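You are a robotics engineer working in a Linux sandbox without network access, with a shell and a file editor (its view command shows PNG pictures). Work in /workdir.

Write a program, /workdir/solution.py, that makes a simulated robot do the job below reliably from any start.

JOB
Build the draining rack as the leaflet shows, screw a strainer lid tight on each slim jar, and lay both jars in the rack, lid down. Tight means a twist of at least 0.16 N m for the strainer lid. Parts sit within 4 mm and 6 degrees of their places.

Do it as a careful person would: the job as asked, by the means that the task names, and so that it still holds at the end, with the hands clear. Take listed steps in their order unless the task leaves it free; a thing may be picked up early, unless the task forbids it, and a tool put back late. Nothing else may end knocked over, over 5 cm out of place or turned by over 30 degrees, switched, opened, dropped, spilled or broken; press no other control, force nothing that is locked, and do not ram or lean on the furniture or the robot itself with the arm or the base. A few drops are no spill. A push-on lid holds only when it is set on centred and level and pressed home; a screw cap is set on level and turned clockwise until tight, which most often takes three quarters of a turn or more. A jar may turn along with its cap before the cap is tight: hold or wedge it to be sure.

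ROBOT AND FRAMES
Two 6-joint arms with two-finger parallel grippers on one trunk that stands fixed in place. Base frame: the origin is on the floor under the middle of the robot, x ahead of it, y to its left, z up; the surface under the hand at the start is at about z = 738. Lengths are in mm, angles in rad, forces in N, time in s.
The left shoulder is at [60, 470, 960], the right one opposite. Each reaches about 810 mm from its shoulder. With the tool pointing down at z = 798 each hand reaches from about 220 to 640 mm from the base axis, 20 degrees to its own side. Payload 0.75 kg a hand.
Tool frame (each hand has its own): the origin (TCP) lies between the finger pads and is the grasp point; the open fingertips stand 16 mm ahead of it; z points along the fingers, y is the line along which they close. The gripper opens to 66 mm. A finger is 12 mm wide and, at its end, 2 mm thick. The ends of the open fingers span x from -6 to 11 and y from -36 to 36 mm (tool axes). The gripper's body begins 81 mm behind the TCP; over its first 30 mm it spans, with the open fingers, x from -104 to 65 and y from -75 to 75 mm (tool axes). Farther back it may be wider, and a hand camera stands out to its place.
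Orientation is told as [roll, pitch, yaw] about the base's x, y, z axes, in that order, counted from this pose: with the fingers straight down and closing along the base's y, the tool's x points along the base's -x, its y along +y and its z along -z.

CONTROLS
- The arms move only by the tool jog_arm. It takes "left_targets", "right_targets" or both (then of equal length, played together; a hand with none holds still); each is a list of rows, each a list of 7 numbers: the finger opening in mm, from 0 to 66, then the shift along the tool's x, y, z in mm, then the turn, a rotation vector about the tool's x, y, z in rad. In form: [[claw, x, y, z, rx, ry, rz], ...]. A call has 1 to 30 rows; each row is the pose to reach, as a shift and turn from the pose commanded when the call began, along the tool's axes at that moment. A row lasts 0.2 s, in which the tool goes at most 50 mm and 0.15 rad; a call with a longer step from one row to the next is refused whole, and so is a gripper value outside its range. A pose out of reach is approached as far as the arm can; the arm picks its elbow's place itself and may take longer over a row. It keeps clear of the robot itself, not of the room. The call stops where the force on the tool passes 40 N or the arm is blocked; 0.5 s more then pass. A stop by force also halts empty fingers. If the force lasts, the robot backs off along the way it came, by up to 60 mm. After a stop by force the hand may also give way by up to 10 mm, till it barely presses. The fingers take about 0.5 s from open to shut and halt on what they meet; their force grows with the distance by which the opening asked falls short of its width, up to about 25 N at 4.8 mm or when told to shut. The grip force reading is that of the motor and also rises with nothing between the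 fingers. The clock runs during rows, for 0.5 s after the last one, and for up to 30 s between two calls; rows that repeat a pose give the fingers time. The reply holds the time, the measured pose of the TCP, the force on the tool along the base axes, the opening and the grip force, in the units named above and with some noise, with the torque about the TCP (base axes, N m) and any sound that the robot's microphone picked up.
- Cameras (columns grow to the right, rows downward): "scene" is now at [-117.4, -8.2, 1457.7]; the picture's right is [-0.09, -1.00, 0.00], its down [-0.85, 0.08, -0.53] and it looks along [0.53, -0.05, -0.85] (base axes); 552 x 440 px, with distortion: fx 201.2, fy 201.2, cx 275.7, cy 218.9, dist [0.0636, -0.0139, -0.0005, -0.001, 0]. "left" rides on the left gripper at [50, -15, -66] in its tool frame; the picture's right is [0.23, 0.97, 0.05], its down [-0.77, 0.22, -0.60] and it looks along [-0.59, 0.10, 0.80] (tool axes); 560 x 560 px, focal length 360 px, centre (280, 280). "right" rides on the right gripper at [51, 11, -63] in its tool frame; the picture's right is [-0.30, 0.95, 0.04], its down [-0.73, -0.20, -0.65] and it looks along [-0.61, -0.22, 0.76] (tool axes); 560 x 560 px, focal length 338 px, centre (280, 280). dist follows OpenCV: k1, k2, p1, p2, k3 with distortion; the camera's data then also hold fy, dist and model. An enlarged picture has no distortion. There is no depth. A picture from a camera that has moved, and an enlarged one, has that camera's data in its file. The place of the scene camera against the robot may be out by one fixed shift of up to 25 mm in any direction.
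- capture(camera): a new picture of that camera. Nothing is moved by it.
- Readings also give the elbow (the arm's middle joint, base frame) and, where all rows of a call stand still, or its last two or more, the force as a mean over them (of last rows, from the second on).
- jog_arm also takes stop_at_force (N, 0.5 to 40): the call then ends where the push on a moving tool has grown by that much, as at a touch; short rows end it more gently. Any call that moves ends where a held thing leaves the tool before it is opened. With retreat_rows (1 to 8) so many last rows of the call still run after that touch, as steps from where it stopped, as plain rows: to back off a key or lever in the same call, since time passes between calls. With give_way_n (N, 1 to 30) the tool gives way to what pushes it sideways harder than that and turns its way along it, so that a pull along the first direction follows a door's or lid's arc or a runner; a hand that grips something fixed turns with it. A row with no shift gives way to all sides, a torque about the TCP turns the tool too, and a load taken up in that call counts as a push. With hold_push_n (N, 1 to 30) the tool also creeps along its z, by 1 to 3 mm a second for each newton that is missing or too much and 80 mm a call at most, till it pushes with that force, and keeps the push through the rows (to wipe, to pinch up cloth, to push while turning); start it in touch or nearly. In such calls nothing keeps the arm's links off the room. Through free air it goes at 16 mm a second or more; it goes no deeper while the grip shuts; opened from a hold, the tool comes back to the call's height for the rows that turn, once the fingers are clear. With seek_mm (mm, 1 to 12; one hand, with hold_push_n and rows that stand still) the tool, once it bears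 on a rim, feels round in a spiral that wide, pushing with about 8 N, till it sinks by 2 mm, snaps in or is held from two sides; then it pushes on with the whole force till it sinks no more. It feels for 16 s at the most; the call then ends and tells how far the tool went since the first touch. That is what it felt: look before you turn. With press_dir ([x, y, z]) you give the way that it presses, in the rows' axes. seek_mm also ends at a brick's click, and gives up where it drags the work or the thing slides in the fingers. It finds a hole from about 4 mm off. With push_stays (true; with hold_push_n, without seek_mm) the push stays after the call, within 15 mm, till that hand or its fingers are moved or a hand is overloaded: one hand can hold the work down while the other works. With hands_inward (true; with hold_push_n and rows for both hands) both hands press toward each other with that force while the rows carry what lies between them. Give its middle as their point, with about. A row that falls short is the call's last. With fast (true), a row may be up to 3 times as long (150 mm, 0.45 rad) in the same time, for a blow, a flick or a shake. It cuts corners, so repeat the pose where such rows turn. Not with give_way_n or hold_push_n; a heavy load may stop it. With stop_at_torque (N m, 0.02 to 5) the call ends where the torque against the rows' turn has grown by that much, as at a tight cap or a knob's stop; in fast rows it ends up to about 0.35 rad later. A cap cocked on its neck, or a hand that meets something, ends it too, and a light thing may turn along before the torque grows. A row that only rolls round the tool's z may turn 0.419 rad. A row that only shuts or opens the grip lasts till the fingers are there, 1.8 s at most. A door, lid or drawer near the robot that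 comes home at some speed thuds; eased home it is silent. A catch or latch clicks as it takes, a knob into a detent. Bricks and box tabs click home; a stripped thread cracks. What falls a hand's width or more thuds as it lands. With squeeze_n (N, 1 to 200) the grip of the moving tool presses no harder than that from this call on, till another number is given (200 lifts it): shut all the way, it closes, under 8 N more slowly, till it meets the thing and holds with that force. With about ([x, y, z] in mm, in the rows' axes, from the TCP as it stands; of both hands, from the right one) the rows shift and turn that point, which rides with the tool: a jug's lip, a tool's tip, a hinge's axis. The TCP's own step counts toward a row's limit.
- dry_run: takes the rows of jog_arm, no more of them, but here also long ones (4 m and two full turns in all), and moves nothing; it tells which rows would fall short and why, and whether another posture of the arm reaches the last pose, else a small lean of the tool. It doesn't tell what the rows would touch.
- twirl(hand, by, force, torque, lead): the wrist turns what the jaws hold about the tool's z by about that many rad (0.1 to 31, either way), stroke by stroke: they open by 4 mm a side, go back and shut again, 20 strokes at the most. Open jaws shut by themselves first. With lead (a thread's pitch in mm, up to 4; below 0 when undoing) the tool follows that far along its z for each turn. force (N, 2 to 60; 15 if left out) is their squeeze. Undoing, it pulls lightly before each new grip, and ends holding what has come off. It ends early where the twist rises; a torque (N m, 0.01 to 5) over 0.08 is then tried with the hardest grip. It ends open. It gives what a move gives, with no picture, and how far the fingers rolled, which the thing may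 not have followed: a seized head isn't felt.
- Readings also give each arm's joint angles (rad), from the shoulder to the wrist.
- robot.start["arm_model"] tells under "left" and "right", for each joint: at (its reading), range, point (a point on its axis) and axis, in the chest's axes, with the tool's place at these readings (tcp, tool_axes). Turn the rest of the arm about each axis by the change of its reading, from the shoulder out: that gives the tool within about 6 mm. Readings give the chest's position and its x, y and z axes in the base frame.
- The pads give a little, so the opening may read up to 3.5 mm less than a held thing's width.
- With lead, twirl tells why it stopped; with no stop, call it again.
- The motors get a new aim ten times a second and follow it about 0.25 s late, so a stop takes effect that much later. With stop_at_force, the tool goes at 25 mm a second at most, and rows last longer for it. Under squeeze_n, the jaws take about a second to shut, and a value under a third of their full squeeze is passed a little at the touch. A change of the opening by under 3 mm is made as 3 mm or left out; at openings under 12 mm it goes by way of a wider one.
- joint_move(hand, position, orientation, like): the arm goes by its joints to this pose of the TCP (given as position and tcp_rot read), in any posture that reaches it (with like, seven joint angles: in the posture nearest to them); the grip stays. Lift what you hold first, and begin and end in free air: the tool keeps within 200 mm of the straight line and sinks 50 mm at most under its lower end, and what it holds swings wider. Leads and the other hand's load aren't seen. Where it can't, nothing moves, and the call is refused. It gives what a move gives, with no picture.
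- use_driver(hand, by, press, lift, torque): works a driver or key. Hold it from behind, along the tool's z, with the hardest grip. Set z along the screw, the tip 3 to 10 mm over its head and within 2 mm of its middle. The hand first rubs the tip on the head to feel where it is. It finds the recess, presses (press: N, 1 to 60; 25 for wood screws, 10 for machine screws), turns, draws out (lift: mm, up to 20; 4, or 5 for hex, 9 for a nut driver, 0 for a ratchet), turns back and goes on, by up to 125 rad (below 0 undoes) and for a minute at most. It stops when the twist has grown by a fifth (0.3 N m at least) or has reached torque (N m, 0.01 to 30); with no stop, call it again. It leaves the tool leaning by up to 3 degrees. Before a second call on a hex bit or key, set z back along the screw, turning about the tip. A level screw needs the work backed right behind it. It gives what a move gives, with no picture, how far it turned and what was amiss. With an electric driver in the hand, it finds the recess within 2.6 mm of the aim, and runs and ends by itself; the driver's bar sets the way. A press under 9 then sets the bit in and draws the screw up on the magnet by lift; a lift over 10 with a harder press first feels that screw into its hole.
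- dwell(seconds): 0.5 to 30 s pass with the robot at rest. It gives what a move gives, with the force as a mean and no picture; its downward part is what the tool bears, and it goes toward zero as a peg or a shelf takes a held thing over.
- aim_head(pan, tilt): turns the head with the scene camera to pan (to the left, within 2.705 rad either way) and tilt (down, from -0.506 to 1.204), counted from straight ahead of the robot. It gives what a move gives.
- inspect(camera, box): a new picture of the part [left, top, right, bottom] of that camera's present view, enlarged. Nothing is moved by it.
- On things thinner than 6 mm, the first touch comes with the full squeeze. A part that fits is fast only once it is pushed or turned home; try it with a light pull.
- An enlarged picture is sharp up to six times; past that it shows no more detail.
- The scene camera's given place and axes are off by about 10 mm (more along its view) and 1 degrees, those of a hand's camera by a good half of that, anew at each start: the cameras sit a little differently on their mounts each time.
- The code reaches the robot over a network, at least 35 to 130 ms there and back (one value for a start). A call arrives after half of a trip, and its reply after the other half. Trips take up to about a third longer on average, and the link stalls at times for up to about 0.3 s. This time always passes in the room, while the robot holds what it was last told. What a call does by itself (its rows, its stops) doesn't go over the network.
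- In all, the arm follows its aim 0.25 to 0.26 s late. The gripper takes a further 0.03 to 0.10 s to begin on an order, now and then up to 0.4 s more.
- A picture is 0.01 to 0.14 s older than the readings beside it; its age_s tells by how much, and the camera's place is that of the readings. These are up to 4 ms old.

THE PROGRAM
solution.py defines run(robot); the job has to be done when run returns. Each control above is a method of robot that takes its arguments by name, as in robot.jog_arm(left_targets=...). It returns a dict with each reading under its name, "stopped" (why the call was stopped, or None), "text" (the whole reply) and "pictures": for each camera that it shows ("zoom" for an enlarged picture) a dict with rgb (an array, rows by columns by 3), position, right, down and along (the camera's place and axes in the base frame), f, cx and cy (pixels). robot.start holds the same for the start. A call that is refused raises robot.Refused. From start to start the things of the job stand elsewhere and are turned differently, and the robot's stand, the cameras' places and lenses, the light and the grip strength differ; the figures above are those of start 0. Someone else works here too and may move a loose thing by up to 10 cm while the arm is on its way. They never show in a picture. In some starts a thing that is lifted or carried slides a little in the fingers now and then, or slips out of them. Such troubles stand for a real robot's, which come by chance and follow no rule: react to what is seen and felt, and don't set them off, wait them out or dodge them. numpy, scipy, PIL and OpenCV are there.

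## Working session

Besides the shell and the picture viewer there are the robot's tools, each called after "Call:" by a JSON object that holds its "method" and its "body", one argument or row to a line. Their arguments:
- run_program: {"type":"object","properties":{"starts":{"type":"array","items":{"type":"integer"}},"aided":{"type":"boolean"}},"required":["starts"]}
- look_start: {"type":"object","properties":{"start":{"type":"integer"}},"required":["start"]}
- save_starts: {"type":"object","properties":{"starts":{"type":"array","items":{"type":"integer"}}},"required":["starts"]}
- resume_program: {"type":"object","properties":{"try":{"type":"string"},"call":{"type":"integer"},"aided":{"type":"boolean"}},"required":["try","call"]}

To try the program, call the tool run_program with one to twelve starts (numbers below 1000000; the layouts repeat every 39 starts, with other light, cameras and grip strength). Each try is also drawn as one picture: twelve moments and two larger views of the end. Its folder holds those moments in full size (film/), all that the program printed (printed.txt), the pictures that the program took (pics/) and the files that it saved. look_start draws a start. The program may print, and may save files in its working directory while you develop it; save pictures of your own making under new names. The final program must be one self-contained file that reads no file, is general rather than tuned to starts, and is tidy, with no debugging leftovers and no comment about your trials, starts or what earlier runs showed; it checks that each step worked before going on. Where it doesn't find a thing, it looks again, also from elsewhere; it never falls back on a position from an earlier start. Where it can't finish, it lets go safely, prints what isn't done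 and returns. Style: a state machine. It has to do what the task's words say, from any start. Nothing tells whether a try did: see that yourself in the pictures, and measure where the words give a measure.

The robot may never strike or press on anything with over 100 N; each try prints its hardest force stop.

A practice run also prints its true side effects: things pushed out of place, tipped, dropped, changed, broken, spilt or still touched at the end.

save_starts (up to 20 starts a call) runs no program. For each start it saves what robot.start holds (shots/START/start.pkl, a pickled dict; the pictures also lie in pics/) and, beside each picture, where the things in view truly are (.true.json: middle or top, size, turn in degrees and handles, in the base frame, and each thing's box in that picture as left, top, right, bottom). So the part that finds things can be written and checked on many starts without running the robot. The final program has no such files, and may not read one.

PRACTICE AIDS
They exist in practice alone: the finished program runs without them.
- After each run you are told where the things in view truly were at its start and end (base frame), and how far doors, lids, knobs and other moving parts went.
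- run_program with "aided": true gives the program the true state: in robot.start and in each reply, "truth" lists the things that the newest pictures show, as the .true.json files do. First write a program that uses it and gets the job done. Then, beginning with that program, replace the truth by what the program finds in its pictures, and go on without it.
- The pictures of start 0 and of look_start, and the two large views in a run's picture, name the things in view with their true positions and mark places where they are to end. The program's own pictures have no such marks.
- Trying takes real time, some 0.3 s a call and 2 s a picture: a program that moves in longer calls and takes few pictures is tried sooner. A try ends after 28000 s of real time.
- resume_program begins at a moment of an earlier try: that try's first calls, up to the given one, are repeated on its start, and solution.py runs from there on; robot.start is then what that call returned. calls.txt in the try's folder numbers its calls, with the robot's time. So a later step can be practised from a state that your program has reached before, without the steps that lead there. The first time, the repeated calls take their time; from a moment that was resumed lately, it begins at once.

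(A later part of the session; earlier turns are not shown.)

Call:
{"method": "run_program", "body": {
  "starts": [52,57,139,90,92,93,94,95,97,98,99,101],
  "aided": true
}}

```text
start 52: the program ran to its end; ended at 1044 s after 694 calls; force stops 0; side effects: none; picture: runs/039_start52/film.png
truly, at the start (base frame, mm): rack base middle [566.0, -12.0, 759.0], turned -97.0 degrees; rack rail middle [534.0, 315.0, 776.0], turned 159.0 degrees; rack rail middle [586.0, 296.0, 776.0], turned -21.0 degrees; rack rail middle [637.0, 276.0, 776.0], turned -21.0 degrees; rack side middle [580.0, -354.0, 808.0], turned 85.0 degrees; slim jar middle [616.0, -180.0, 811.0], turned 38.0 degrees; rack side middle [576.0, -399.0, 808.0], turned 85.0 degrees; slim jar middle [638.0, -309.0, 811.0], turned 33.0 degrees; strainer lid middle [537.0, -210.0, 765.0], turned -171.0 degrees; strainer lid middle [538.0, -301.0, 765.0], turned 23.0 degrees; jar board middle [586.0, -284.0, 760.0], turned -95.0 degrees; yellow t-shirt middle [524.0, 959.0, 751.0], its own corners (two of the hem, then the upper outer ends) [[289.0, 1121.0, 751.0], [294.0, 788.0, 751.0], [642.0, 708.0, 752.0], [634.0, 1213.0, 752.0]], the middle of its top edge [726.0, 962.0, 751.0], 100% lying open
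truly, at the end (base frame, mm): rack base middle [296.0, -62.0, 759.0], turned 89.0 degrees; rack rail middle [332.0, -63.0, 795.0], turned -1.0 degrees; rack rail middle [278.0, -61.0, 812.0], turned -1.0 degrees; rack rail middle [243.0, -61.0, 848.0], turned -1.0 degrees; rack side middle [292.0, 29.0, 806.0], turned 89.0 degrees; slim jar middle [287.0, -100.0, 849.0], turned -100.0 degrees; rack side middle [288.0, -151.0, 806.0], turned 89.0 degrees; slim jar middle [289.0, -22.0, 849.0], turned 60.0 degrees; strainer lid middle [322.0, -101.0, 814.0], turned 46.0 degrees; strainer lid middle [324.0, -23.0, 814.0], turned 10.0 degrees; rail board middle [584.0, 296.0, 763.0], turned -110.0 degrees; jar board middle [586.0, -284.0, 760.0], turned -95.0 degrees
The rack is built, and both jars lie in it with their lids tight.

start 57: the program ran to its end; ended at 1050 s after 704 calls; force stops 0; side effects: none; picture: runs/039_start57/film.png
truly, at the start (base frame, mm): rack base middle [504.0, -10.0, 760.0], turned 20.0 degrees; rack rail middle [469.0, 283.0, 777.0], turned -21.0 degrees; rack rail middle [510.0, 269.0, 777.0], turned -14.0 degrees; rack rail middle [564.0, 256.0, 777.0], turned -14.0 degrees; rack side middle [472.0, -383.0, 809.0], turned 94.0 degrees; slim jar middle [495.0, -232.0, 812.0], turned -99.0 degrees; rack side middle [482.0, -417.0, 809.0], turned 96.0 degrees; slim jar middle [496.0, -331.0, 812.0], turned 8.0 degrees; strainer lid middle [414.0, -225.0, 766.0], turned -35.0 degrees; strainer lid middle [407.0, -310.0, 766.0], turned -46.0 degrees; jar board middle [467.0, -313.0, 761.0], turned -86.0 degrees; rail board middle [510.0, 269.0, 764.0], turned -104.0 degrees
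truly, at the end (base frame, mm): rack base middle [294.0, -48.0, 760.0], turned 90.0 degrees; rack rail middle [330.0, -49.0, 796.0], turned 0.0 degrees; rack rail middle [276.0, -49.0, 813.0], turned -1.0 degrees; rack rail middle [241.0, -48.0, 849.0], turned 0.0 degrees; rack side middle [287.0, -137.0, 807.0], turned 90.0 degrees; slim jar middle [286.0, -88.0, 850.0], turned 41.0 degrees; rack side middle [289.0, 43.0, 807.0], turned 90.0 degrees; slim jar middle [286.0, -8.0, 850.0], turned 93.0 degrees; strainer lid middle [321.0, -88.0, 815.0], turned -93.0 degrees; strainer lid middle [322.0, -9.0, 815.0], turned 77.0 degrees; jar board middle [467.0, -313.0, 761.0], turned -86.0 degrees; rail board middle [510.0, 269.0, 764.0], turned -104.0 degrees
The rack is built, and both jars lie in it with their lids tight.

start 139: the program ran to its end; ended at 1047 s after 736 calls; force stops 0; side effects: none; picture: runs/039_start139/film.png
truly, at the start (base frame, mm): rack base middle [582.0, 7.0, 747.0], turned 148.0 degrees; rack rail middle [552.0, 288.0, 764.0], turned -20.0 degrees; rack rail middle [603.0, 269.0, 764.0], turned -20.0 degrees; rack rail middle [655.0, 251.0, 764.0], turned -20.0 degrees; rack side middle [580.0, -354.0, 797.0], turned 107.0 degrees; slim jar middle [561.0, -203.0, 799.0], turned 80.0 degrees; rack side middle [593.0, -383.0, 797.0], turned 106.0 degrees; slim jar middle [610.0, -301.0, 799.0], turned -99.0 degrees; strainer lid middle [490.0, -212.0, 753.0], turned -111.0 degrees; strainer lid middle [512.0, -312.0, 753.0], turned -124.0 degrees; jar board middle [560.0, -287.0, 748.0], turned -73.0 degrees
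truly, at the end (base frame, mm): rack base middle [282.0, -47.0, 747.0], turned 92.0 degrees; rack rail middle [318.0, -48.0, 784.0], turned 2.0 degrees; rack rail middle [265.0, -48.0, 800.0], turned 2.0 degrees; rack rail middle [230.0, -49.0, 836.0], turned -178.0 degrees; rack side middle [273.0, 43.0, 795.0], turned 92.0 degrees; slim jar middle [276.0, -86.0, 837.0], turned -128.0 degrees; rack side middle [280.0, -137.0, 795.0], turned 92.0 degrees; slim jar middle [273.0, -8.0, 837.0], turned -152.0 degrees; strainer lid middle [312.0, -85.0, 802.0], turned -29.0 degrees; strainer lid middle [309.0, -6.0, 802.0], turned 129.0 degrees; jar board middle [560.0, -287.0, 748.0], turned -74.0 degrees
The rack is built, and both jars lie in it with their lids tight.

start 90: the program ran to its end; ended at 1083 s after 744 calls; force stops 0; side effects: none; picture: runs/039_start90/film.png
truly, at the start (base frame, mm): rack base middle [473.0, -63.0, 740.0], turned -106.0 degrees; rack rail middle [473.0, 195.0, 757.0], turned 1.0 degrees; rack rail middle [528.0, 196.0, 757.0], turned 13.0 degrees; rack rail middle [583.0, 198.0, 757.0], turned 1.0 degrees; rack side middle [465.0, -392.0, 790.0], turned 78.0 degrees; slim jar middle [501.0, -255.0, 792.0], turned 29.0 degrees; rack side middle [445.0, -456.0, 790.0], turned 82.0 degrees; slim jar middle [491.0, -340.0, 792.0], turned -95.0 degrees; strainer lid middle [429.0, -258.0, 746.0], turned 123.0 degrees; strainer lid middle [415.0, -336.0, 746.0], turned 46.0 degrees; jar board middle [460.0, -342.0, 741.0], turned -98.0 degrees; yellow t-shirt middle [480.0, 903.0, 733.0], its own corners (two of the hem, then the upper outer ends) [[256.0, 1079.0, 732.0], [242.0, 746.0, 733.0], [585.0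, 646.0, 733.0], [605.0, 1151.0, 733.0]], the middle of its top edge [683.0, 895.0, 732.0], 100% lying open
truly, at the end (base frame, mm): rack base middle [278.0, -50.0, 740.0], turned 93.0 degrees; rack rail middle [314.0, -49.0, 777.0], turned 4.0 degrees; rack rail middle [261.0, -50.0, 794.0], turned 4.0 degrees; rack rail middle [225.0, -53.0, 829.0], turned -176.0 degrees; rack side middle [267.0, 40.0, 788.0], turned 93.0 degrees; slim jar middle [268.0, -12.0, 830.0], turned 79.0 degrees; rack side middle [278.0, -140.0, 788.0], turned 93.0 degrees; slim jar middle [273.0, -89.0, 830.0], turned 65.0 degrees; strainer lid middle [303.0, -10.0, 795.0], turned -81.0 degrees; strainer lid middle [308.0, -86.0, 795.0], turned -141.0 degrees; jar board middle [460.0, -342.0, 741.0], turned -98.0 degrees; rail board middle [527.0, 197.0, 744.0], turned -89.0 degrees
The rack is built, and both jars lie in it with their lids tight.

start 92: the program ran to its end; ended at 991 s after 679 calls; force stops 0; side effects: none; picture: runs/039_start92/film.png
truly, at the start (base frame, mm): rack base middle [564.0, -39.0, 753.0], turned -86.0 degrees; rack rail middle [508.0, 217.0, 770.0], turned 13.0 degrees; rack rail middle [562.0, 229.0, 770.0], turned 13.0 degrees; rack rail middle [616.0, 241.0, 770.0], turned 13.0 degrees; rack side middle [595.0, -375.0, 802.0], turned 92.0 degrees; slim jar middle [629.0, -232.0, 805.0], turned -28.0 degrees; rack side middle [590.0, -434.0, 802.0], turned 89.0 degrees; slim jar middle [651.0, -325.0, 805.0], turned -126.0 degrees; strainer lid middle [525.0, -218.0, 759.0], turned 20.0 degrees; strainer lid middle [531.0, -299.0, 759.0], turned -169.0 degrees; jar board middle [591.0, -319.0, 754.0], turned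 -91.0 degrees; rail board middle [561.0, 229.0, 757.0], turned -77.0 degrees
truly, at the end (base frame, mm): rack base middle [306.0, -56.0, 753.0], turned 91.0 degrees; rack rail middle [342.0, -58.0, 789.0], turned 0.0 degrees; rack rail middle [288.0, -58.0, 806.0], turned 0.0 degrees; rack rail middle [253.0, -59.0, 842.0], turned 0.0 degrees; rack side middle [301.0, -146.0, 800.0], turned 91.0 degrees; slim jar middle [298.0, -18.0, 843.0], turned 124.0 degrees; rack side middle [299.0, 33.0, 800.0], turned 91.0 degrees; slim jar middle [298.0, -96.0, 843.0], turned 66.0 degrees; strainer lid middle [333.0, -96.0, 808.0], turned -156.0 degrees; strainer lid middle [333.0, -18.0, 808.0], turned -152.0 degrees; jar board middle [591.0, -319.0, 754.0], turned -91.0 degrees; rail board middle [563.0, 230.0, 757.0], turned -77.0 degrees
The rack is built, and both jars lie in it with their lids tight.

start 93: the program ran to its end; ended at 1089 s after 712 calls; force stops 0; side effects: none; picture: runs/039_start93/film.png
truly, at the start (base frame, mm): rack base middle [486.0, 24.0, 749.0], turned -79.0 degrees; rack rail middle [405.0, 312.0, 766.0], turned -2.0 degrees; rack rail middle [451.0, 311.0, 766.0], turned 4.0 degrees; rack rail middle [506.0, 315.0, 766.0], turned 4.0 degrees; rack side middle [541.0, -311.0, 799.0], turned 97.0 degrees; slim jar middle [576.0, -158.0, 801.0], turned -20.0 degrees; rack side middle [546.0, -355.0, 799.0], turned 97.0 degrees; slim jar middle [594.0, -231.0, 801.0], turned 66.0 degrees; strainer lid middle [476.0, -152.0, 755.0], turned -35.0 degrees; strainer lid middle [501.0, -238.0, 755.0], turned -170.0 degrees; rail board middle [451.0, 311.0, 753.0], turned -86.0 degrees; jar board middle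 [533.0, -241.0, 750.0], turned -83.0 degrees
truly, at the end (base frame, mm): rack base middle [290.0, -46.0, 749.0], turned 90.0 degrees; rack rail middle [325.0, -48.0, 786.0], turned 0.0 degrees; rack rail middle [237.0, -47.0, 838.0], turned 0.0 degrees; rack rail middle [272.0, -46.0, 803.0], turned 0.0 degrees; rack side middle [283.0, 44.0, 797.0], turned 90.0 degrees; slim jar middle [281.0, -7.0, 839.0], turned 111.0 degrees; rack side middle [284.0, -136.0, 797.0], turned 90.0 degrees; slim jar middle [282.0, -88.0, 840.0], turned -117.0 degrees; strainer lid middle [317.0, -7.0, 804.0], turned 59.0 degrees; strainer lid middle [317.0, -87.0, 804.0], turned 48.0 degrees; rail board middle [451.0, 312.0, 753.0], turned -86.0 degrees; jar board middle [533.0, -241.0, 750.0], turned -83.0 degrees
The rack is built, and both jars lie in it with their lids tight.

start 94: the program ran to its end; ended at 1028 s after 707 calls; force stops 0; side effects: none; picture: runs/039_start94/film.png
truly, at the start (base frame, mm): rack base middle [492.0, 43.0, 756.0], turned 10.0 degrees; rack rail middle [492.0, 306.0, 773.0], turned 176.0 degrees; rack rail middle [547.0, 302.0, 773.0], turned -4.0 degrees; rack rail middle [615.0, 294.0, 768.0], turned 22.0 degrees; rack side middle [586.0, -302.0, 805.0], turned 104.0 degrees; slim jar middle [607.0, -113.0, 808.0], turned 105.0 degrees; rack side middle [604.0, -324.0, 805.0], turned 98.0 degrees; slim jar middle [645.0, -208.0, 808.0], turned 112.0 degrees; strainer lid middle [521.0, -127.0, 762.0], turned 72.0 degrees; strainer lid middle [527.0, -225.0, 762.0], turned -37.0 degrees; rail board middle [547.0, 302.0, 760.0], turned -94.0 degrees; jar board middle [587.0, -210.0, 757.0], turned -82.0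 degrees
truly, at the end (base frame, mm): rack base middle [298.0, -41.0, 756.0], turned 93.0 degrees; rack rail middle [334.0, -39.0, 792.0], turned 3.0 degrees; rack rail middle [280.0, -40.0, 809.0], turned 3.0 degrees; rack rail middle [245.0, -44.0, 844.0], turned 3.0 degrees; rack side middle [287.0, 49.0, 803.0], turned 93.0 degrees; slim jar middle [288.0, -1.0, 846.0], turned -6.0 degrees; rack side middle [297.0, -131.0, 803.0], turned 93.0 degrees; slim jar middle [293.0, -80.0, 846.0], turned 179.0 degrees; strainer lid middle [323.0, 1.0, 810.0], turned -66.0 degrees; strainer lid middle [328.0, -78.0, 810.0], turned -100.0 degrees; rail board middle [546.0, 302.0, 760.0], turned -94.0 degrees
The rack is built, and both jars lie in it with their lids tight.

start 95: the program ran to its end; ended at 1008 s after 683 calls; force stops 0; side effects: none; picture: runs/039_start95/film.png
truly, at the start (base frame, mm): rack base middle [467.0, -41.0, 757.0], turned -105.0 degrees; rack rail middle [470.0, 236.0, 774.0], turned -13.0 degrees; rack rail middle [524.0, 224.0, 774.0], turned -13.0 degrees; rack rail middle [578.0, 212.0, 774.0], turned -13.0 degrees; rack side middle [461.0, -409.0, 806.0], turned 84.0 degrees; slim jar middle [517.0, -233.0, 809.0], turned 136.0 degrees; rack side middle [455.0, -446.0, 806.0], turned 76.0 degrees; slim jar middle [532.0, -349.0, 809.0], turned 121.0 degrees; strainer lid middle [433.0, -255.0, 763.0], turned 12.0 degrees; strainer lid middle [422.0, -361.0, 763.0], turned 151.0 degrees; jar board middle [469.0, -351.0, 758.0], turned -96.0 degrees; rail board middle [523.0, 225.0, 761.0], turned -103.0 degrees
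truly, at the end (base frame, mm): rack base middle [292.0, -49.0, 757.0], turned 92.0 degrees; rack rail middle [328.0, -50.0, 793.0], turned 2.0 degrees; rack rail middle [275.0, -49.0, 810.0], turned 2.0 degrees; rack rail middle [240.0, -51.0, 845.0], turned 2.0 degrees; rack side middle [290.0, -139.0, 804.0], turned 92.0 degrees; slim jar middle [286.0, -89.0, 847.0], turned 154.0 degrees; rack side middle [283.0, 41.0, 804.0], turned 92.0 degrees; slim jar middle [283.0, -10.0, 847.0], turned -28.0 degrees; strainer lid middle [322.0, -88.0, 811.0], turned -132.0 degrees; strainer lid middle [319.0, -8.0, 812.0], turned -122.0 degrees; jar board middle [469.0, -351.0, 758.0], turned -96.0 degrees; rail board middle [524.0, 224.0, 761.0], turned -103.0 degrees
The rack is built, and both jars lie in it with their lids tight.

start 97: the program ran to its end; ended at 1273 s after 823 calls; force stops 0; side effects: none; picture: runs/039_start97/film.png
truly, at the start (base frame, mm): rack base middle [521.0, -44.0, 748.0], turned -177.0 degrees; rack rail middle [476.0, 200.0, 765.0], turned -163.0 degrees; rack rail middle [528.0, 216.0, 765.0], turned 17.0 degrees; rack rail middle [581.0, 232.0, 765.0], turned -163.0 degrees; rack side middle [492.0, -415.0, 797.0], turned 85.0 degrees; slim jar middle [537.0, -233.0, 800.0], turned -125.0 degrees; rack side middle [496.0, -450.0, 797.0], turned 85.0 degrees; slim jar middle [542.0, -349.0, 800.0], turned -157.0 degrees; strainer lid middle [460.0, -262.0, 754.0], turned -45.0 degrees; strainer lid middle [450.0, -343.0, 754.0], turned -145.0 degrees; jar board middle [506.0, -336.0, 749.0], turned -95.0 degrees; rail board middle [528.0, 216.0, 752.0], turned -73.0 degrees
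truly, at the end (base frame, mm): rack base middle [291.0, -50.0, 748.0], turned 90.0 degrees; rack rail middle [273.0, -50.0, 801.0], turned -180.0 degrees; rack rail middle [326.0, -50.0, 784.0], turned 0.0 degrees; rack rail middle [237.0, -50.0, 837.0], turned -180.0 degrees; rack side middle [285.0, -141.0, 795.0], turned 90.0 degrees; slim jar middle [283.0, -88.0, 838.0], turned 79.0 degrees; rack side middle [284.0, 40.0, 795.0], turned 90.0 degrees; slim jar middle [282.0, -14.0, 838.0], turned -96.0 degrees; strainer lid middle [318.0, -88.0, 803.0], turned -81.0 degrees; strainer lid middle [317.0, -14.0, 802.0], turned 164.0 degrees; jar board middle [506.0, -336.0, 749.0], turned -95.0 degrees; rail board middle [528.0, 216.0, 752.0], turned -73.0 degrees
slot_side: stopped in row 29 (right hand): the held thing left the tool; the commanded pose is now the measured one
hold_jar: the jar is not where it was
The rack is built, and both jars lie in it with their lids tight.

start 98: the program ran to its end; ended at 1018 s after 669 calls; force stops 0; side effects: none; picture: runs/039_start98/film.png
truly, at the start (base frame, mm): rack base middle [424.0, 26.0, 751.0], turned -172.0 degrees; rack rail middle [429.0, 307.0, 768.0], turned 0.0 degrees; rack rail middle [476.0, 308.0, 768.0], turned 6.0 degrees; rack rail middle [531.0, 313.0, 768.0], turned 6.0 degrees; rack side middle [521.0, -315.0, 801.0], turned 101.0 degrees; slim jar middle [517.0, -157.0, 803.0], turned 19.0 degrees; rack side middle [530.0, -359.0, 801.0], turned 101.0 degrees; slim jar middle [551.0, -219.0, 803.0], turned 138.0 degrees; strainer lid middle [445.0, -173.0, 757.0], turned -94.0 degrees; strainer lid middle [450.0, -260.0, 757.0], turned 49.0 degrees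; jar board middle [508.0, -246.0, 752.0], turned -79.0 degrees; rail board middle [476.0, 308.0, 755.0], turned -84.0 degrees
truly, at the end (base frame, mm): rack base middle [285.0, -48.0, 751.0], turned 91.0 degrees; rack rail middle [321.0, -49.0, 788.0], turned 1.0 degrees; rack rail middle [232.0, -49.0, 840.0], turned 1.0 degrees; rack rail middle [267.0, -48.0, 805.0], turned 1.0 degrees; rack side middle [278.0, 42.0, 799.0], turned 91.0 degrees; slim jar middle [278.0, -86.0, 842.0], turned -76.0 degrees; rack side middle [280.0, -137.0, 799.0], turned 91.0 degrees; slim jar middle [277.0, -10.0, 842.0], turned -50.0 degrees; strainer lid middle [313.0, -86.0, 806.0], turned -8.0 degrees; strainer lid middle [312.0, -9.0, 806.0], turned -31.0 degrees; rail board middle [477.0, 308.0, 755.0], turned -84.0 degrees; jar board middle [508.0, -246.0, 752.0], turned -79.0 degrees
The rack is built, and both jars lie in it with their lids tight.

start 99: the program ran to its end; ended at 1309 s after 885 calls; force stops 0; side effects: none; picture: runs/039_start99/film.png
truly, at the start (base frame, mm): rack base middle [551.0, 18.0, 751.0], turned -98.0 degrees; rack rail middle [492.0, 284.0, 768.0], turned -14.0 degrees; rack rail middle [547.0, 282.0, 768.0], turned -1.0 degrees; rack rail middle [602.0, 281.0, 768.0], turned -1.0 degrees; rack side middle [569.0, -327.0, 800.0], turned 85.0 degrees; slim jar middle [639.0, -168.0, 803.0], turned -17.0 degrees; rack side middle [559.0, -360.0, 800.0], turned 85.0 degrees; slim jar middle [621.0, -283.0, 803.0], turned -139.0 degrees; strainer lid middle [540.0, -140.0, 757.0], turned -17.0 degrees; strainer lid middle [512.0, -255.0, 757.0], turned -56.0 degrees; rail board middle [547.0, 282.0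, 755.0], turned -91.0 degrees; jar board middle [575.0, -258.0, 752.0], turned -95.0 degrees
truly, at the end (base frame, mm): rack base middle [294.0, -55.0, 751.0], turned 92.0 degrees; rack rail middle [330.0, -55.0, 787.0], turned 3.0 degrees; rack rail middle [276.0, -56.0, 804.0], turned 3.0 degrees; rack rail middle [241.0, -58.0, 839.0], turned 3.0 degrees; rack side middle [284.0, 34.0, 798.0], turned 93.0 degrees; slim jar middle [287.0, -92.0, 841.0], turned -79.0 degrees; rack side middle [292.0, -146.0, 798.0], turned 92.0 degrees; slim jar middle [285.0, -15.0, 841.0], turned 77.0 degrees; strainer lid middle [318.0, -13.0, 804.0], turned -111.0 degrees; strainer lid middle [323.0, -90.0, 805.0], turned -102.0 degrees; rail board middle [547.0, 282.0, 755.0], turned -91.0 degrees; jar board middle [575.0, -258.0, 752.0], turned -95.0 degrees
lay_jar: stopped in row 6 (left hand): the held thing left the tool; the commanded pose is now the measured one
lay_jar: the jar does not go down into its bay
lay_jar: the jar does not go down into its bay
lay_jar: the jar does not go down into its bay
lay_jar: the jar does not go down into its bay
lay_jar: the jar does not go down into its bay
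The rack is built, and both jars lie in it with their lids tight.

start 101: the program ran to its end; ended at 1507 s after 985 calls; force stops 0; side effects: none; picture: runs/039_start101/film.png
truly, at the start (base frame, mm): rack base middle [540.0, 38.0, 741.0], turned -95.0 degrees; rack rail middle [445.0, 302.0, 758.0], turned 7.0 degrees; rack rail middle [500.0, 308.0, 758.0], turned 7.0 degrees; rack rail middle [554.0, 315.0, 758.0], turned 7.0 degrees; rack side middle [493.0, -346.0, 791.0], turned 77.0 degrees; slim jar middle [612.0, -187.0, 793.0], turned -138.0 degrees; rack side middle [502.0, -384.0, 791.0], turned 76.0 degrees; slim jar middle [586.0, -289.0, 793.0], turned -142.0 degrees; strainer lid middle [510.0, -187.0, 747.0], turned -100.0 degrees; strainer lid middle [483.0, -253.0, 747.0], turned -29.0 degrees; jar board middle [529.0, -272.0, 742.0], turned -104.0 degrees; rail board middle [499.0, 308.0, 745.0], turned -83.0 degrees
truly, at the end (base frame, mm): rack base middle [277.0, -54.0, 741.0], turned 93.0 degrees; rack rail middle [313.0, -53.0, 777.0], turned 3.0 degrees; rack rail middle [259.0, -55.0, 794.0], turned 3.0 degrees; rack rail middle [224.0, -58.0, 830.0], turned 3.0 degrees; rack side middle [276.0, -145.0, 789.0], turned 93.0 degrees; slim jar middle [267.0, -15.0, 831.0], turned -108.0 degrees; rack side middle [266.0, 35.0, 789.0], turned 93.0 degrees; slim jar middle [272.0, -95.0, 831.0], turned 92.0 degrees; strainer lid middle [306.0, -93.0, 796.0], turned -27.0 degrees; strainer lid middle [302.0, -13.0, 796.0], turned 68.0 degrees; rail board middle [499.0, 308.0, 745.0], turned -83.0 degrees; jar board middle [529.0, -272.0, 742.0], turned -104.0 degrees
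slot_side: the side stays on the end of its slot
slot_side: the side stays on the end of its slot
slot_side: the side does not go down into its slot
pass_on: the fingers did not close on the side
pass_on: the fingers did not close on the side
slot_side: the side does not go down into its slot
The rack is built, and both jars lie in it with their lids tight.
```

```bash
cd /workdir && ls && cat build.sh && wc -l src/* && ls runs | tail -20 && df -h . | tail -1
```

```text
__pycache__
build.sh
data
dev
ev.sh
lg.sh
log.txt
mont.py
pics
py
res.sh
runs
shots
show.py
solution.py
src
start0
tab.py
#!/bin/bash
cd /workdir; cat src/*.py "$@" > solution.py; python3 -m py_compile solution.py
    97 src/10_geometry.py
   150 src/20_shapes.py
   259 src/30_vision.py
   172 src/35_search.py
   250 src/40_estimate.py
   215 src/50_arm.py
   371 src/60_scene.py
   163 src/70_handling.py
   130 src/72_base.py
   141 src/74_sides.py
    82 src/76_rails.py
   298 src/78_jars.py
    49 src/80_mishaps.py
   164 src/90_job.py
  2541 total
038_start53
038_start54
038_start55
038_start57
038_start59
038_start60
038_start61
038_start62
039_start101
039_start139
039_start52
039_start57
039_start90
039_start92
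039_start93
039_start94
039_start95
039_start97
039_start98
039_start99
/dev/vda        252G   39G   43G  48% /
```

```bash
cd /workdir && cat lg.sh && cat src/78_jars.py
```

```text
#!/bin/bash
# lg.sh run from to [pattern]
awk -v a=$2 -v b=$3 '{n=substr($1,2)+0; if($1!~/^\[/ || (n>=a && n<=b)) print}' runs/$1/log.txt | grep -E "${4:-.}" | sed -E 's/ [0-9]+s\/[0-9]+\]/]/; s/  +/ /g; s/\.0([],])/\1/g' | cut -c1-150
# ---------------------------------------------------------------- screwing the lids on

HOLD_HEIGHT, LID_GRIP_HEIGHT = 77.0, 18.5
STATIONS = [(x, y) for x in range(420, 480, 6) for y in range(-96, -20, 8)]
STROKE, MOST_LID_TILT = 140 * DEG, 5.5 * DEG
RISING, FIRM, TIGHT = 0.115, 0.26, 0.36  # torque readings (N m), which include up to 0.08 of the wrist's friction


def from_beside(bearing, pitch, height):
    """A grip round an upright axis, the hand pointing along a bearing and pitched down, its camera below."""
    return pose(rot_z(bearing) @ rot_y(pitch - np.pi / 2) @ DOWN, (0, 0, height))


STEADYING = from_beside(-90 * DEG, 2.5 * DEG, HOLD_HEIGHT) @ shift(z=-2.5)


def upright(thing):
    """A frame that stands like a round thing and is not turned."""
    return frame(thing.at, thing.place[:3, 2], EY)


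def station_merit(scene, jar, T):
    """By how many mm a jar could stand off this place and still be held by the left hand and closed by the right."""
    turning = T @ from_above((0, 0, 150), np.pi / 2)
    reach = min(400 * (scene.left.room(T @ STEADYING) - 0.01), 80 * (scene.right.room(turning) + 0.08))
    if reach < 0:
        return -np.inf
    rooms = [scene.room(scene.left, T @ STEADYING @ shift(z=-back), FULL_OPEN, [jar, scene.right]) for back in (0, 12)]
    return min(*rooms, scene.standing_room(jar, T), reach)


def stationed(scene):
    """The open jars that stand where they can be closed."""
    return [jar for jar in scene.all('jar') if not jar.toppled and station_merit(scene, jar, upright(jar)) > 3]


def round_grips(arm, place, kind, merits, height, back, offset=np.eye(4)):
    """Grips all round a thing's axis, at the pitches that have merits; a hand best points away from its shoulder."""
    for (pitch, merit), bearing in product(merits.items(), np.arange(0, 360, 12) * DEG):
        T = from_beside(bearing, pitch * DEG, height) @ offset
        pointing = (place @ T)[:3, :3] @ (EZ - EX)
        aside = abs(wrap(heading(pointing) - heading(place[:3, 3] - SHOULDERS[arm.hand])))
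        yield Grip(T, WIDTHS[kind], FULL_OPEN, back, merit - aside)


def standing_grips(scene, arm, place):
    """Grips with which a jar can be stood on the table; the steep ones reach far down, so that it has room to slide."""
    yield from round_grips(arm, place, 'jar', {70: 0, 60: -1.5, 80: -3, 50: -4.5}, 58, 85)
    yield from round_grips(arm, place, 'jar', {70: -5, 35: -6, 20: -8}, HOLD_HEIGHT, 70)
    yield from round_grips(arm, place, 'jar', {40: -10}, HOLD_HEIGHT, 70, pose(rot_z(np.pi)))


def jar_grips(scene, arm, place):
    """Also grips on a jar's bottom end, which leave the top free for the other hand."""
    yield from standing_grips(scene, arm, place)
    yield from round_grips(arm, place, 'jar', {-25: -20, -45: -21}, 32, 70)


def take_jar(scene):
    scene.take(scene.right, scene.all('jar'), jar_grips, 12)


def stand_jar(scene):
    arm, places = scene.carrier, [scene.table.place @ shift(x, y) for x, y in STATIONS]
    scene.set_down(arm, [(station_merit(scene, arm.load, T), T) for T in places], 70)


def hold_jar(scene):
    jar = stationed(scene)[0]
    grip = Grip(inverse(jar.place) @ upright(jar) @ STEADYING, WIDTHS['jar'], FULL_OPEN, 55)
    scene.watch(scene.right, jar.at + 60 * EZ, 75 * DEG, 45 * DEG)
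    scene.close_in(scene.left, jar, grip, scene.right)
    scene.left.take_over(jar, grip)
    scene.measure((scene.right, None), jar)


def jar_is_steadied(scene):
    return scene.left.load in scene.all('jar') and angle_between(scene.left.place[:3, 2], STEADYING[:3, 2]) < 12 * DEG


def sits_on(lid, jar):
    T = inverse(jar.place) @ lid.place
    return norm(T[:2, 3]) < 4 and LID_TIGHT - 4 < T[2, 3] < LID_LOOSE + 2.5 and T[2, 2] > np.cos(5 * DEG)


def lid_is_set(scene):
    lid, jar = scene.right.load, scene.left.load
    return jar_is_steadied(scene) and lid in scene.all('lid') and sits_on(lid, jar)


def lids_on(scene, jars):
    """The lids that lie on the mouths of these jars, however askew."""
    mouths = [apply(jar.place, JAR_HEIGHT * EZ) for jar in jars]
    return [lid for lid, mouth in product(scene.all('lid'), mouths) if norm(lid.middle - mouth) < 30]


def turning_grips(scene, arm, place):
    return round_grips(arm, place, 'lid', {90: 0}, LID_GRIP_HEIGHT, 50, shift(x=-3))


def lid_grips(scene, arm, place):
    """Besides the grips for turning a lid, those that only fetch it: slanting ones, and ones over its open end."""
    if arm is scene.right:
        yield from turning_grips(scene, arm, place)
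    for end in (np.eye(4), pose(rot_x(np.pi), (0, 0, LID_HEIGHT))):
        for grip in round_grips(arm, place @ end, 'lid', {90: -5, 70: -7, 55: -9}, 4, 50, shift(x=-3, z=-16)):
            yield grip._replace(T=end @ grip.T)


def stray_lids(scene):
    """The lids that lie where the jar is to be held, or where the right hand cannot take them for turning."""
    begun = lids_on(scene, stationed(scene))
    return [lid for lid in scene.all('lid') if lid not in begun and (
        norm(lid.at[:2] - np.mean(STATIONS, axis=0)) < 110 or not scene.grip_options(scene.right, lid, turning_grips))]


def take_lid(scene):
    jar = scene.left.load
    begun = lids_on(scene, [jar] if jar else [])
    rise = 0 if any(sits_on(lid, jar) for lid in begun) else 30
    scene.take(scene.right, begun or stray_lids(scene) or scene.all('lid'), lid_grips, rise)


def over_jar(scene, height, roll, aside=(0, 0)):
    """The right tool's pose that has the lid at a height over the held jar's bottom, with this roll of the wrist."""
    arm, over = scene.right, scene.left.load.place @ shift(*aside, height)
    return arm.bringing(over @ pose(rot_z(arm.tool.motor_angles(arm.bringing(over))[5] - roll)))


def load_tilt(arm):
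    """How far a round load's axis is from the wrist's; beyond a right angle it is held from below."""
    return angle_between(arm.load.T[:3, 2], -EZ)


def set_lid(scene):
    """Lowers the lid onto the neck; if it lands on the rim, it is slid to the middle or aimed at its raised side."""
    arm, lid, jar, cameras = scene.right, scene.right.load, scene.left.load, (scene.left, None, scene.right)
    scene.travel(arm, over_jar(scene, JAR_HEIGHT + 20, -STROKE))
    scene.measure(cameras, lid)
    aim = np.zeros(2)
    for _ in range(5):
        if load_tilt(arm) > MOST_LID_TILT:
            return
        for _ in range(2):
            arm.reach(over_jar(scene, JAR_HEIGHT + 5, -STROKE, aim), 4.0, 0.7, 2)
            scene.measure(cameras, lid)
        aside = aim
        for push in (0, 0, 1, 2):
            arm.line(over_jar(scene, LID_LOOSE - 0.5, -STROKE, aside), 2.0, free=False, push=-push * EZ)
            scene.measure(cameras, lid)
            lean, offset = (inverse(jar.place) @ lid.place)[:2, 2:].T
            if sits_on(lid, jar):
                return
            if norm(lean) > 3 * DEG:
                break
            aside = aside + 1.5 * (aim - offset)
        aim = aim / 2 - 1.6 * unit(lean if norm(lean) > 2 * DEG else offset)
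        arm.withdraw(shift(z=14) @ arm.place, 4.0)
    raise Trouble('the lid does not go onto the neck')


def grip_lid_anew(scene, roll):
    """Opens the fingers, gives the wrist this roll and shuts them again, well down on the lid."""
    arm, lid = scene.right, scene.right.load
    height, slid = apply(inverse(scene.left.load.place), lid.at)[2], lid.T[2, 3] - LID_GRIP_HEIGHT
    way = [over_jar(scene, height, between) for between in np.linspace(arm.tool.q[5], roll, 36)]
    arm.line(way[0], 25.0, free=False)
    arm.grip(FULL_OPEN)
    arm.follow([arm.tool.motor_angles(T @ shift(z=z)) for T, z in zip(way, np.linspace(0, slid, len(way)))], free=False)
    lid.T = shift(z=-slid) @ lid.T
    arm.shut(lid, WIDTHS['lid'])
    lid.loosen(lid.about_parent(SLIDING / 5))
    scene.measure((scene.left, arm), lid)


def screw_lid(scene):
    """Turns the lid clockwise step by step, in short steps once the twist rises, until it is tight."""
    arm, lid, jar = scene.right, scene.right.load, scene.left.load
    twists, turned = [0.0], 0.0
    while twists[-1] < TIGHT and sum(twist > FIRM for twist in twists) < 5:
        if turned > 1300 * DEG:
            raise Trouble('the lid does not get tight')
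        if arm.tool.q[5] > STROKE:
            grip_lid_anew(scene, -STROKE)
        step = (5 if twists[-1] > RISING or max(twists) > 0.2 else 20) * DEG
        arm.line(over_jar(scene, LID_TIGHT + 1, arm.tool.q[5] + step), 25.0, free=False, push=-2 * EZ)
        twists.append(arm.reply['right_torque'][2])
        turned += step
    arm.line(over_jar(scene, LID_TIGHT, arm.tool.q[5] - 2 * DEG), 25.0, free=False)
    jar.loosen(jar.about_parent(SLIDING / 5))
    scene.measure((scene.left, None, arm), lid)
    if apply(inverse(jar.place), lid.at)[2] > LID_TIGHT + 3:
        raise Trouble('the lid jams before it is down')
    if lid.T[2, 3] > LID_GRIP_HEIGHT + 4:
        grip_lid_anew(scene, arm.tool.q[5])
    join(scene, jar, lid)


def join(scene, jar, lid):
    """Makes one thing of a jar and its lid; the right hand keeps the first one, the left hand the second."""
    keeper = scene.left if scene.all('closed jar') else scene.right
    scene.things.remove(lid)
    jar.kind = 'closed jar'
    if keeper is scene.right:
        jar.put(keeper.tool, lid.T @ shift(z=-LID_TIGHT), doubt(1, (0.7, 0.7, 0)))
    keeper.load, scene.other(keeper).load = jar, None
    scene.let_go(scene.other(keeper), FULL_OPEN, 50)


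# ---------------------------------------------------------------- laying the jars in the rack

BAYS = (BAY_X, -BAY_X)
JAR_AXIS = np.array([(0, 0, 20.0), (0, 0, 105.0)])


def bay_pose(bay):
    """A closed jar's pose on the base: lying on the upper two rails, its lid against the rings of the lowest."""
    R = rot_x(135 * DEG)
    low, middle = [R.T @ (bay, y, z + TRAY_FLOOR) for y, z in NOTCHES[:2]]
    return pose(R) @ shift(bay, middle[1] + ROD_RADIUS + JAR_RADIUS, low[2] - RING_RADIUS - LID_TIGHT - LID_HEIGHT)


def bay_offsets(jar, base, bay):
    """How far two points of the jar's axis are from their places in a bay."""
    return apply(inverse(base.place @ bay_pose(bay)) @ jar.place, JAR_AXIS) - JAR_AXIS


def lies_in_bay(jar, base, bay):
    return np.abs(bay_offsets(jar, base, bay)).max() < 4


def bedded(scene):
    """For each bay the jar that has been left in it, or None."""
    jars = scene.resting('closed jar')
    return {bay: next((jar for jar in jars if lies_in_bay(jar, scene.base, bay)), None) for bay in BAYS}


def laying_grips(scene, arm, place):
    return round_grips(arm, place, 'jar', {2.5: 0, 10: -1.5, 18: -3}, HOLD_HEIGHT, 55, shift(z=-2.5))


def closed_jar_grips(scene, arm, place):
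    yield from laying_grips(scene, arm, place)
    yield from (grip._replace(merit=grip.merit - 16) for grip in jar_grips(scene, arm, place))


def put_jar_aside(scene):
    """Stands a closed jar where the hand can later take it from the side."""
    arm, jar, places = scene.carrier, scene.carrier.load, []
    for x, y in product((310, 340, 370), (-230, -260, -290)):
        T = scene.table.place @ shift(x, y * SIDE_SIGN[arm.hand])
        merit = max([option[0] for option in scene.grip_options(arm, jar, laying_grips, T)], default=-20)
        places.append((merit + scene.standing_room(jar, T) - norm(T[:3, 3] - jar.at) / 50, T))
    scene.set_down(arm, places, 40)


def take_closed_jar(scene):
    jars = [jar for jar in scene.all('closed jar') if jar not in bedded(scene).values()]
    scene.take(scene.right, jars, closed_jar_grips, 15)


def bay_options(scene):
    """Rates the ways to lay the held jar into an empty bay."""
    arm, options = scene.carrier, []
    free = [bay for bay, lying in bedded(scene).items() if not lying]
    for (rank, bay), spin in product(enumerate(free), np.arange(0, 360, 3) * DEG):
        lie = bay_pose(bay) @ pose(rot_z(spin))
        T = arm.bringing(scene.base.place @ lie)
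        ease = min(arm.room(T), arm.room(shift(z=40) @ T))
        if T[2, 2] < -0.3 and ease > 0:
            room = scene.room(arm, T, but=[scene.other(arm)], loaded=False)
            options.append((min(room, 6) + 100 * min(ease, 0.045) - 5 * rank, bay, lie))
    return options


def lay_jar(scene):
    arm, base = scene.carrier, scene.base
    helper, jar = scene.other(arm), arm.load
    scene.park(helper)
    bay, lie = best_of(bay_options(scene), 'the hand does not get at the bays')

    def move(height, step):
        arm.line(arm.bringing(base.place @ shift(z=height) @ lie), step, free=False)
        scene.measure((helper, None, arm), jar, base)
        return bay_offsets(jar, base, bay)

    scene.travel(arm, arm.bringing(base.place @ shift(z=35) @ lie), 25.0)
    scene.watch(helper, apply(base.place @ lie, JAR_AXIS[1]), 95 * DEG * SIDE_SIGN[helper.hand], 40 * DEG)
    jar.loosen(jar.about_parent(SLIDING / 4))
    scene.measure((helper, None, arm), jar, base)
    for height in (18, 8, -1):
        move(height, 3.0)
    if not lies_in_bay(jar, base, bay):
        raise Trouble('the jar does not go down into its bay')
    scene.let_go(arm, FULL_OPEN, up=70, onto=base)
    scene.measure((helper, None, arm), jar, base)
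```

```bash
cd /workdir && ./lg.sh 039_start99 0 99999 'STATE|PRINT|MOVED|SLID|LOST|BAY_OFF|SHIFTED|REFUTED|UNSURE' | tail -70
```

```text
[510] STATE take_jar
[526] STATE stand_jar
[534] STATE check
[535] MOVED jar [448, -79, 833] -> [449, -75, 795] -17.0 0
[537] STATE hold_jar
[554] STATE take_lid
[567] STATE set_lid
[602] STATE screw_lid
[643] STATE lay_jar
[645] PRINT lay_jar: stopped in row 6 (left hand): the held thing left the tool; the commanded pose is now the measured one
[645] STATE recover
[647] LOST closed jar [450.36 -70.66 817.01]
[650] STATE check
[651] MOVED jar [449, -75, 795] -> [442, -86, 795] -14.0 0
[651] MOVED lid [449, -73, 845] -> [442, -86, 845] 19.0 0
[653] STATE search
[665] REFUTED closed jar [('r', 388, 0.06), ('s', 153, 0.09)]
[665] STATE take_closed_jar
[684] STATE lay_jar
[694] BAY_OFFSETS [ 2.13 16.07 -12.91 2.66 16.76 -12.91]
[698] BAY_OFFSETS [ 1.57 6.74 -4.01 2.04 6.41 -4.02]
[702] BAY_OFFSETS [ 2.58 8.47 -3.06 4.22 9.62 -3.09]
[702] PRINT lay_jar: the jar does not go down into its bay
[702] STATE recover
[705] STATE check
[708] STATE lay_jar
[718] BAY_OFFSETS [ 2.4 22.26 -17.49 3.93 23.46 -17.51]
[722] BAY_OFFSETS [ 1.28 7.32 -4.61 1.73 6.98 -4.61]
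[726] BAY_OFFSETS [ 3.84 11.08 -4.98 5.45 12.19 -5. ]
[726] PRINT lay_jar: the jar does not go down into its bay
[726] STATE recover
[729] STATE check
[732] STATE lay_jar
[742] BAY_OFFSETS [ 0.14 15.37 -11.36 0.59 14.64 -11.36]
[746] BAY_OFFSETS [ 2.9 17.44 -10.08 4.12 18.15 -10.09]
[750] BAY_OFFSETS [1.16 3.04 0.27 1.94 2.97 0.27]
[754] MOVED jar [287, -15, 844] -> [284, -14, 841] 79.0 136
[754] MOVED lid [322, -13, 809] -> [319, -13, 805] -108.0 136
[755] STATE check
[758] STATE take_closed_jar
[778] UNSURE closed jar [('s', 166, 0.76), ('r', 322, 0.31)]
[778] STATE lay_jar
[785] SLID closed jar [ 0.4 3. -14.9 0.1 0.1 0. ]
[789] BAY_OFFSETS [ 1.25 17.17 -12.78 2.47 17.43 -12.79]
[793] BAY_OFFSETS [ 0.66 10.16 -5.37 1.83 10.1 -5.38]
[797] BAY_OFFSETS [ 2.84 3.83 -1.76 4.12 3.59 -1.77]
[797] PRINT lay_jar: the jar does not go down into its bay
[797] STATE recover
[800] STATE check
[803] STATE lay_jar
[813] BAY_OFFSETS [ 1.1 15.33 -12.19 1.93 14.74 -12.2 ]
[817] BAY_OFFSETS [ 2.46 15.06 -9.13 4.23 16.29 -9.16]
[821] BAY_OFFSETS [ 1.59 4.64 -1.04 2.68 4.72 -1.04]
[821] PRINT lay_jar: the jar does not go down into its bay
[821] STATE recover
[824] STATE check
[827] STATE lay_jar
[837] BAY_OFFSETS [ 1.1 16.31 -12.55 2.32 16.29 -12.56]
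[841] BAY_OFFSETS [ 0.54 8.05 -3.85 1.3 7.68 -3.86]
[845] BAY_OFFSETS [ 2.14 6.89 -1.97 3.34 7.42 -1.98]
[845] PRINT lay_jar: the jar does not go down into its bay
[845] STATE recover
[848] STATE check
[851] STATE lay_jar
[861] BAY_OFFSETS [ 0.77 15.73 -12.85 1.02 14.92 -12.86]
[865] BAY_OFFSETS [ 1.56 12.85 -8.93 2.58 13.07 -8.93]
[869] BAY_OFFSETS [ 2.44 -0.44 -0.91 3.31 -0.68 -0.92]
[874] STATE check
[877] STATE finish
[885] PRINT The rack is built, and both jars lie in it with their lids tight.
```

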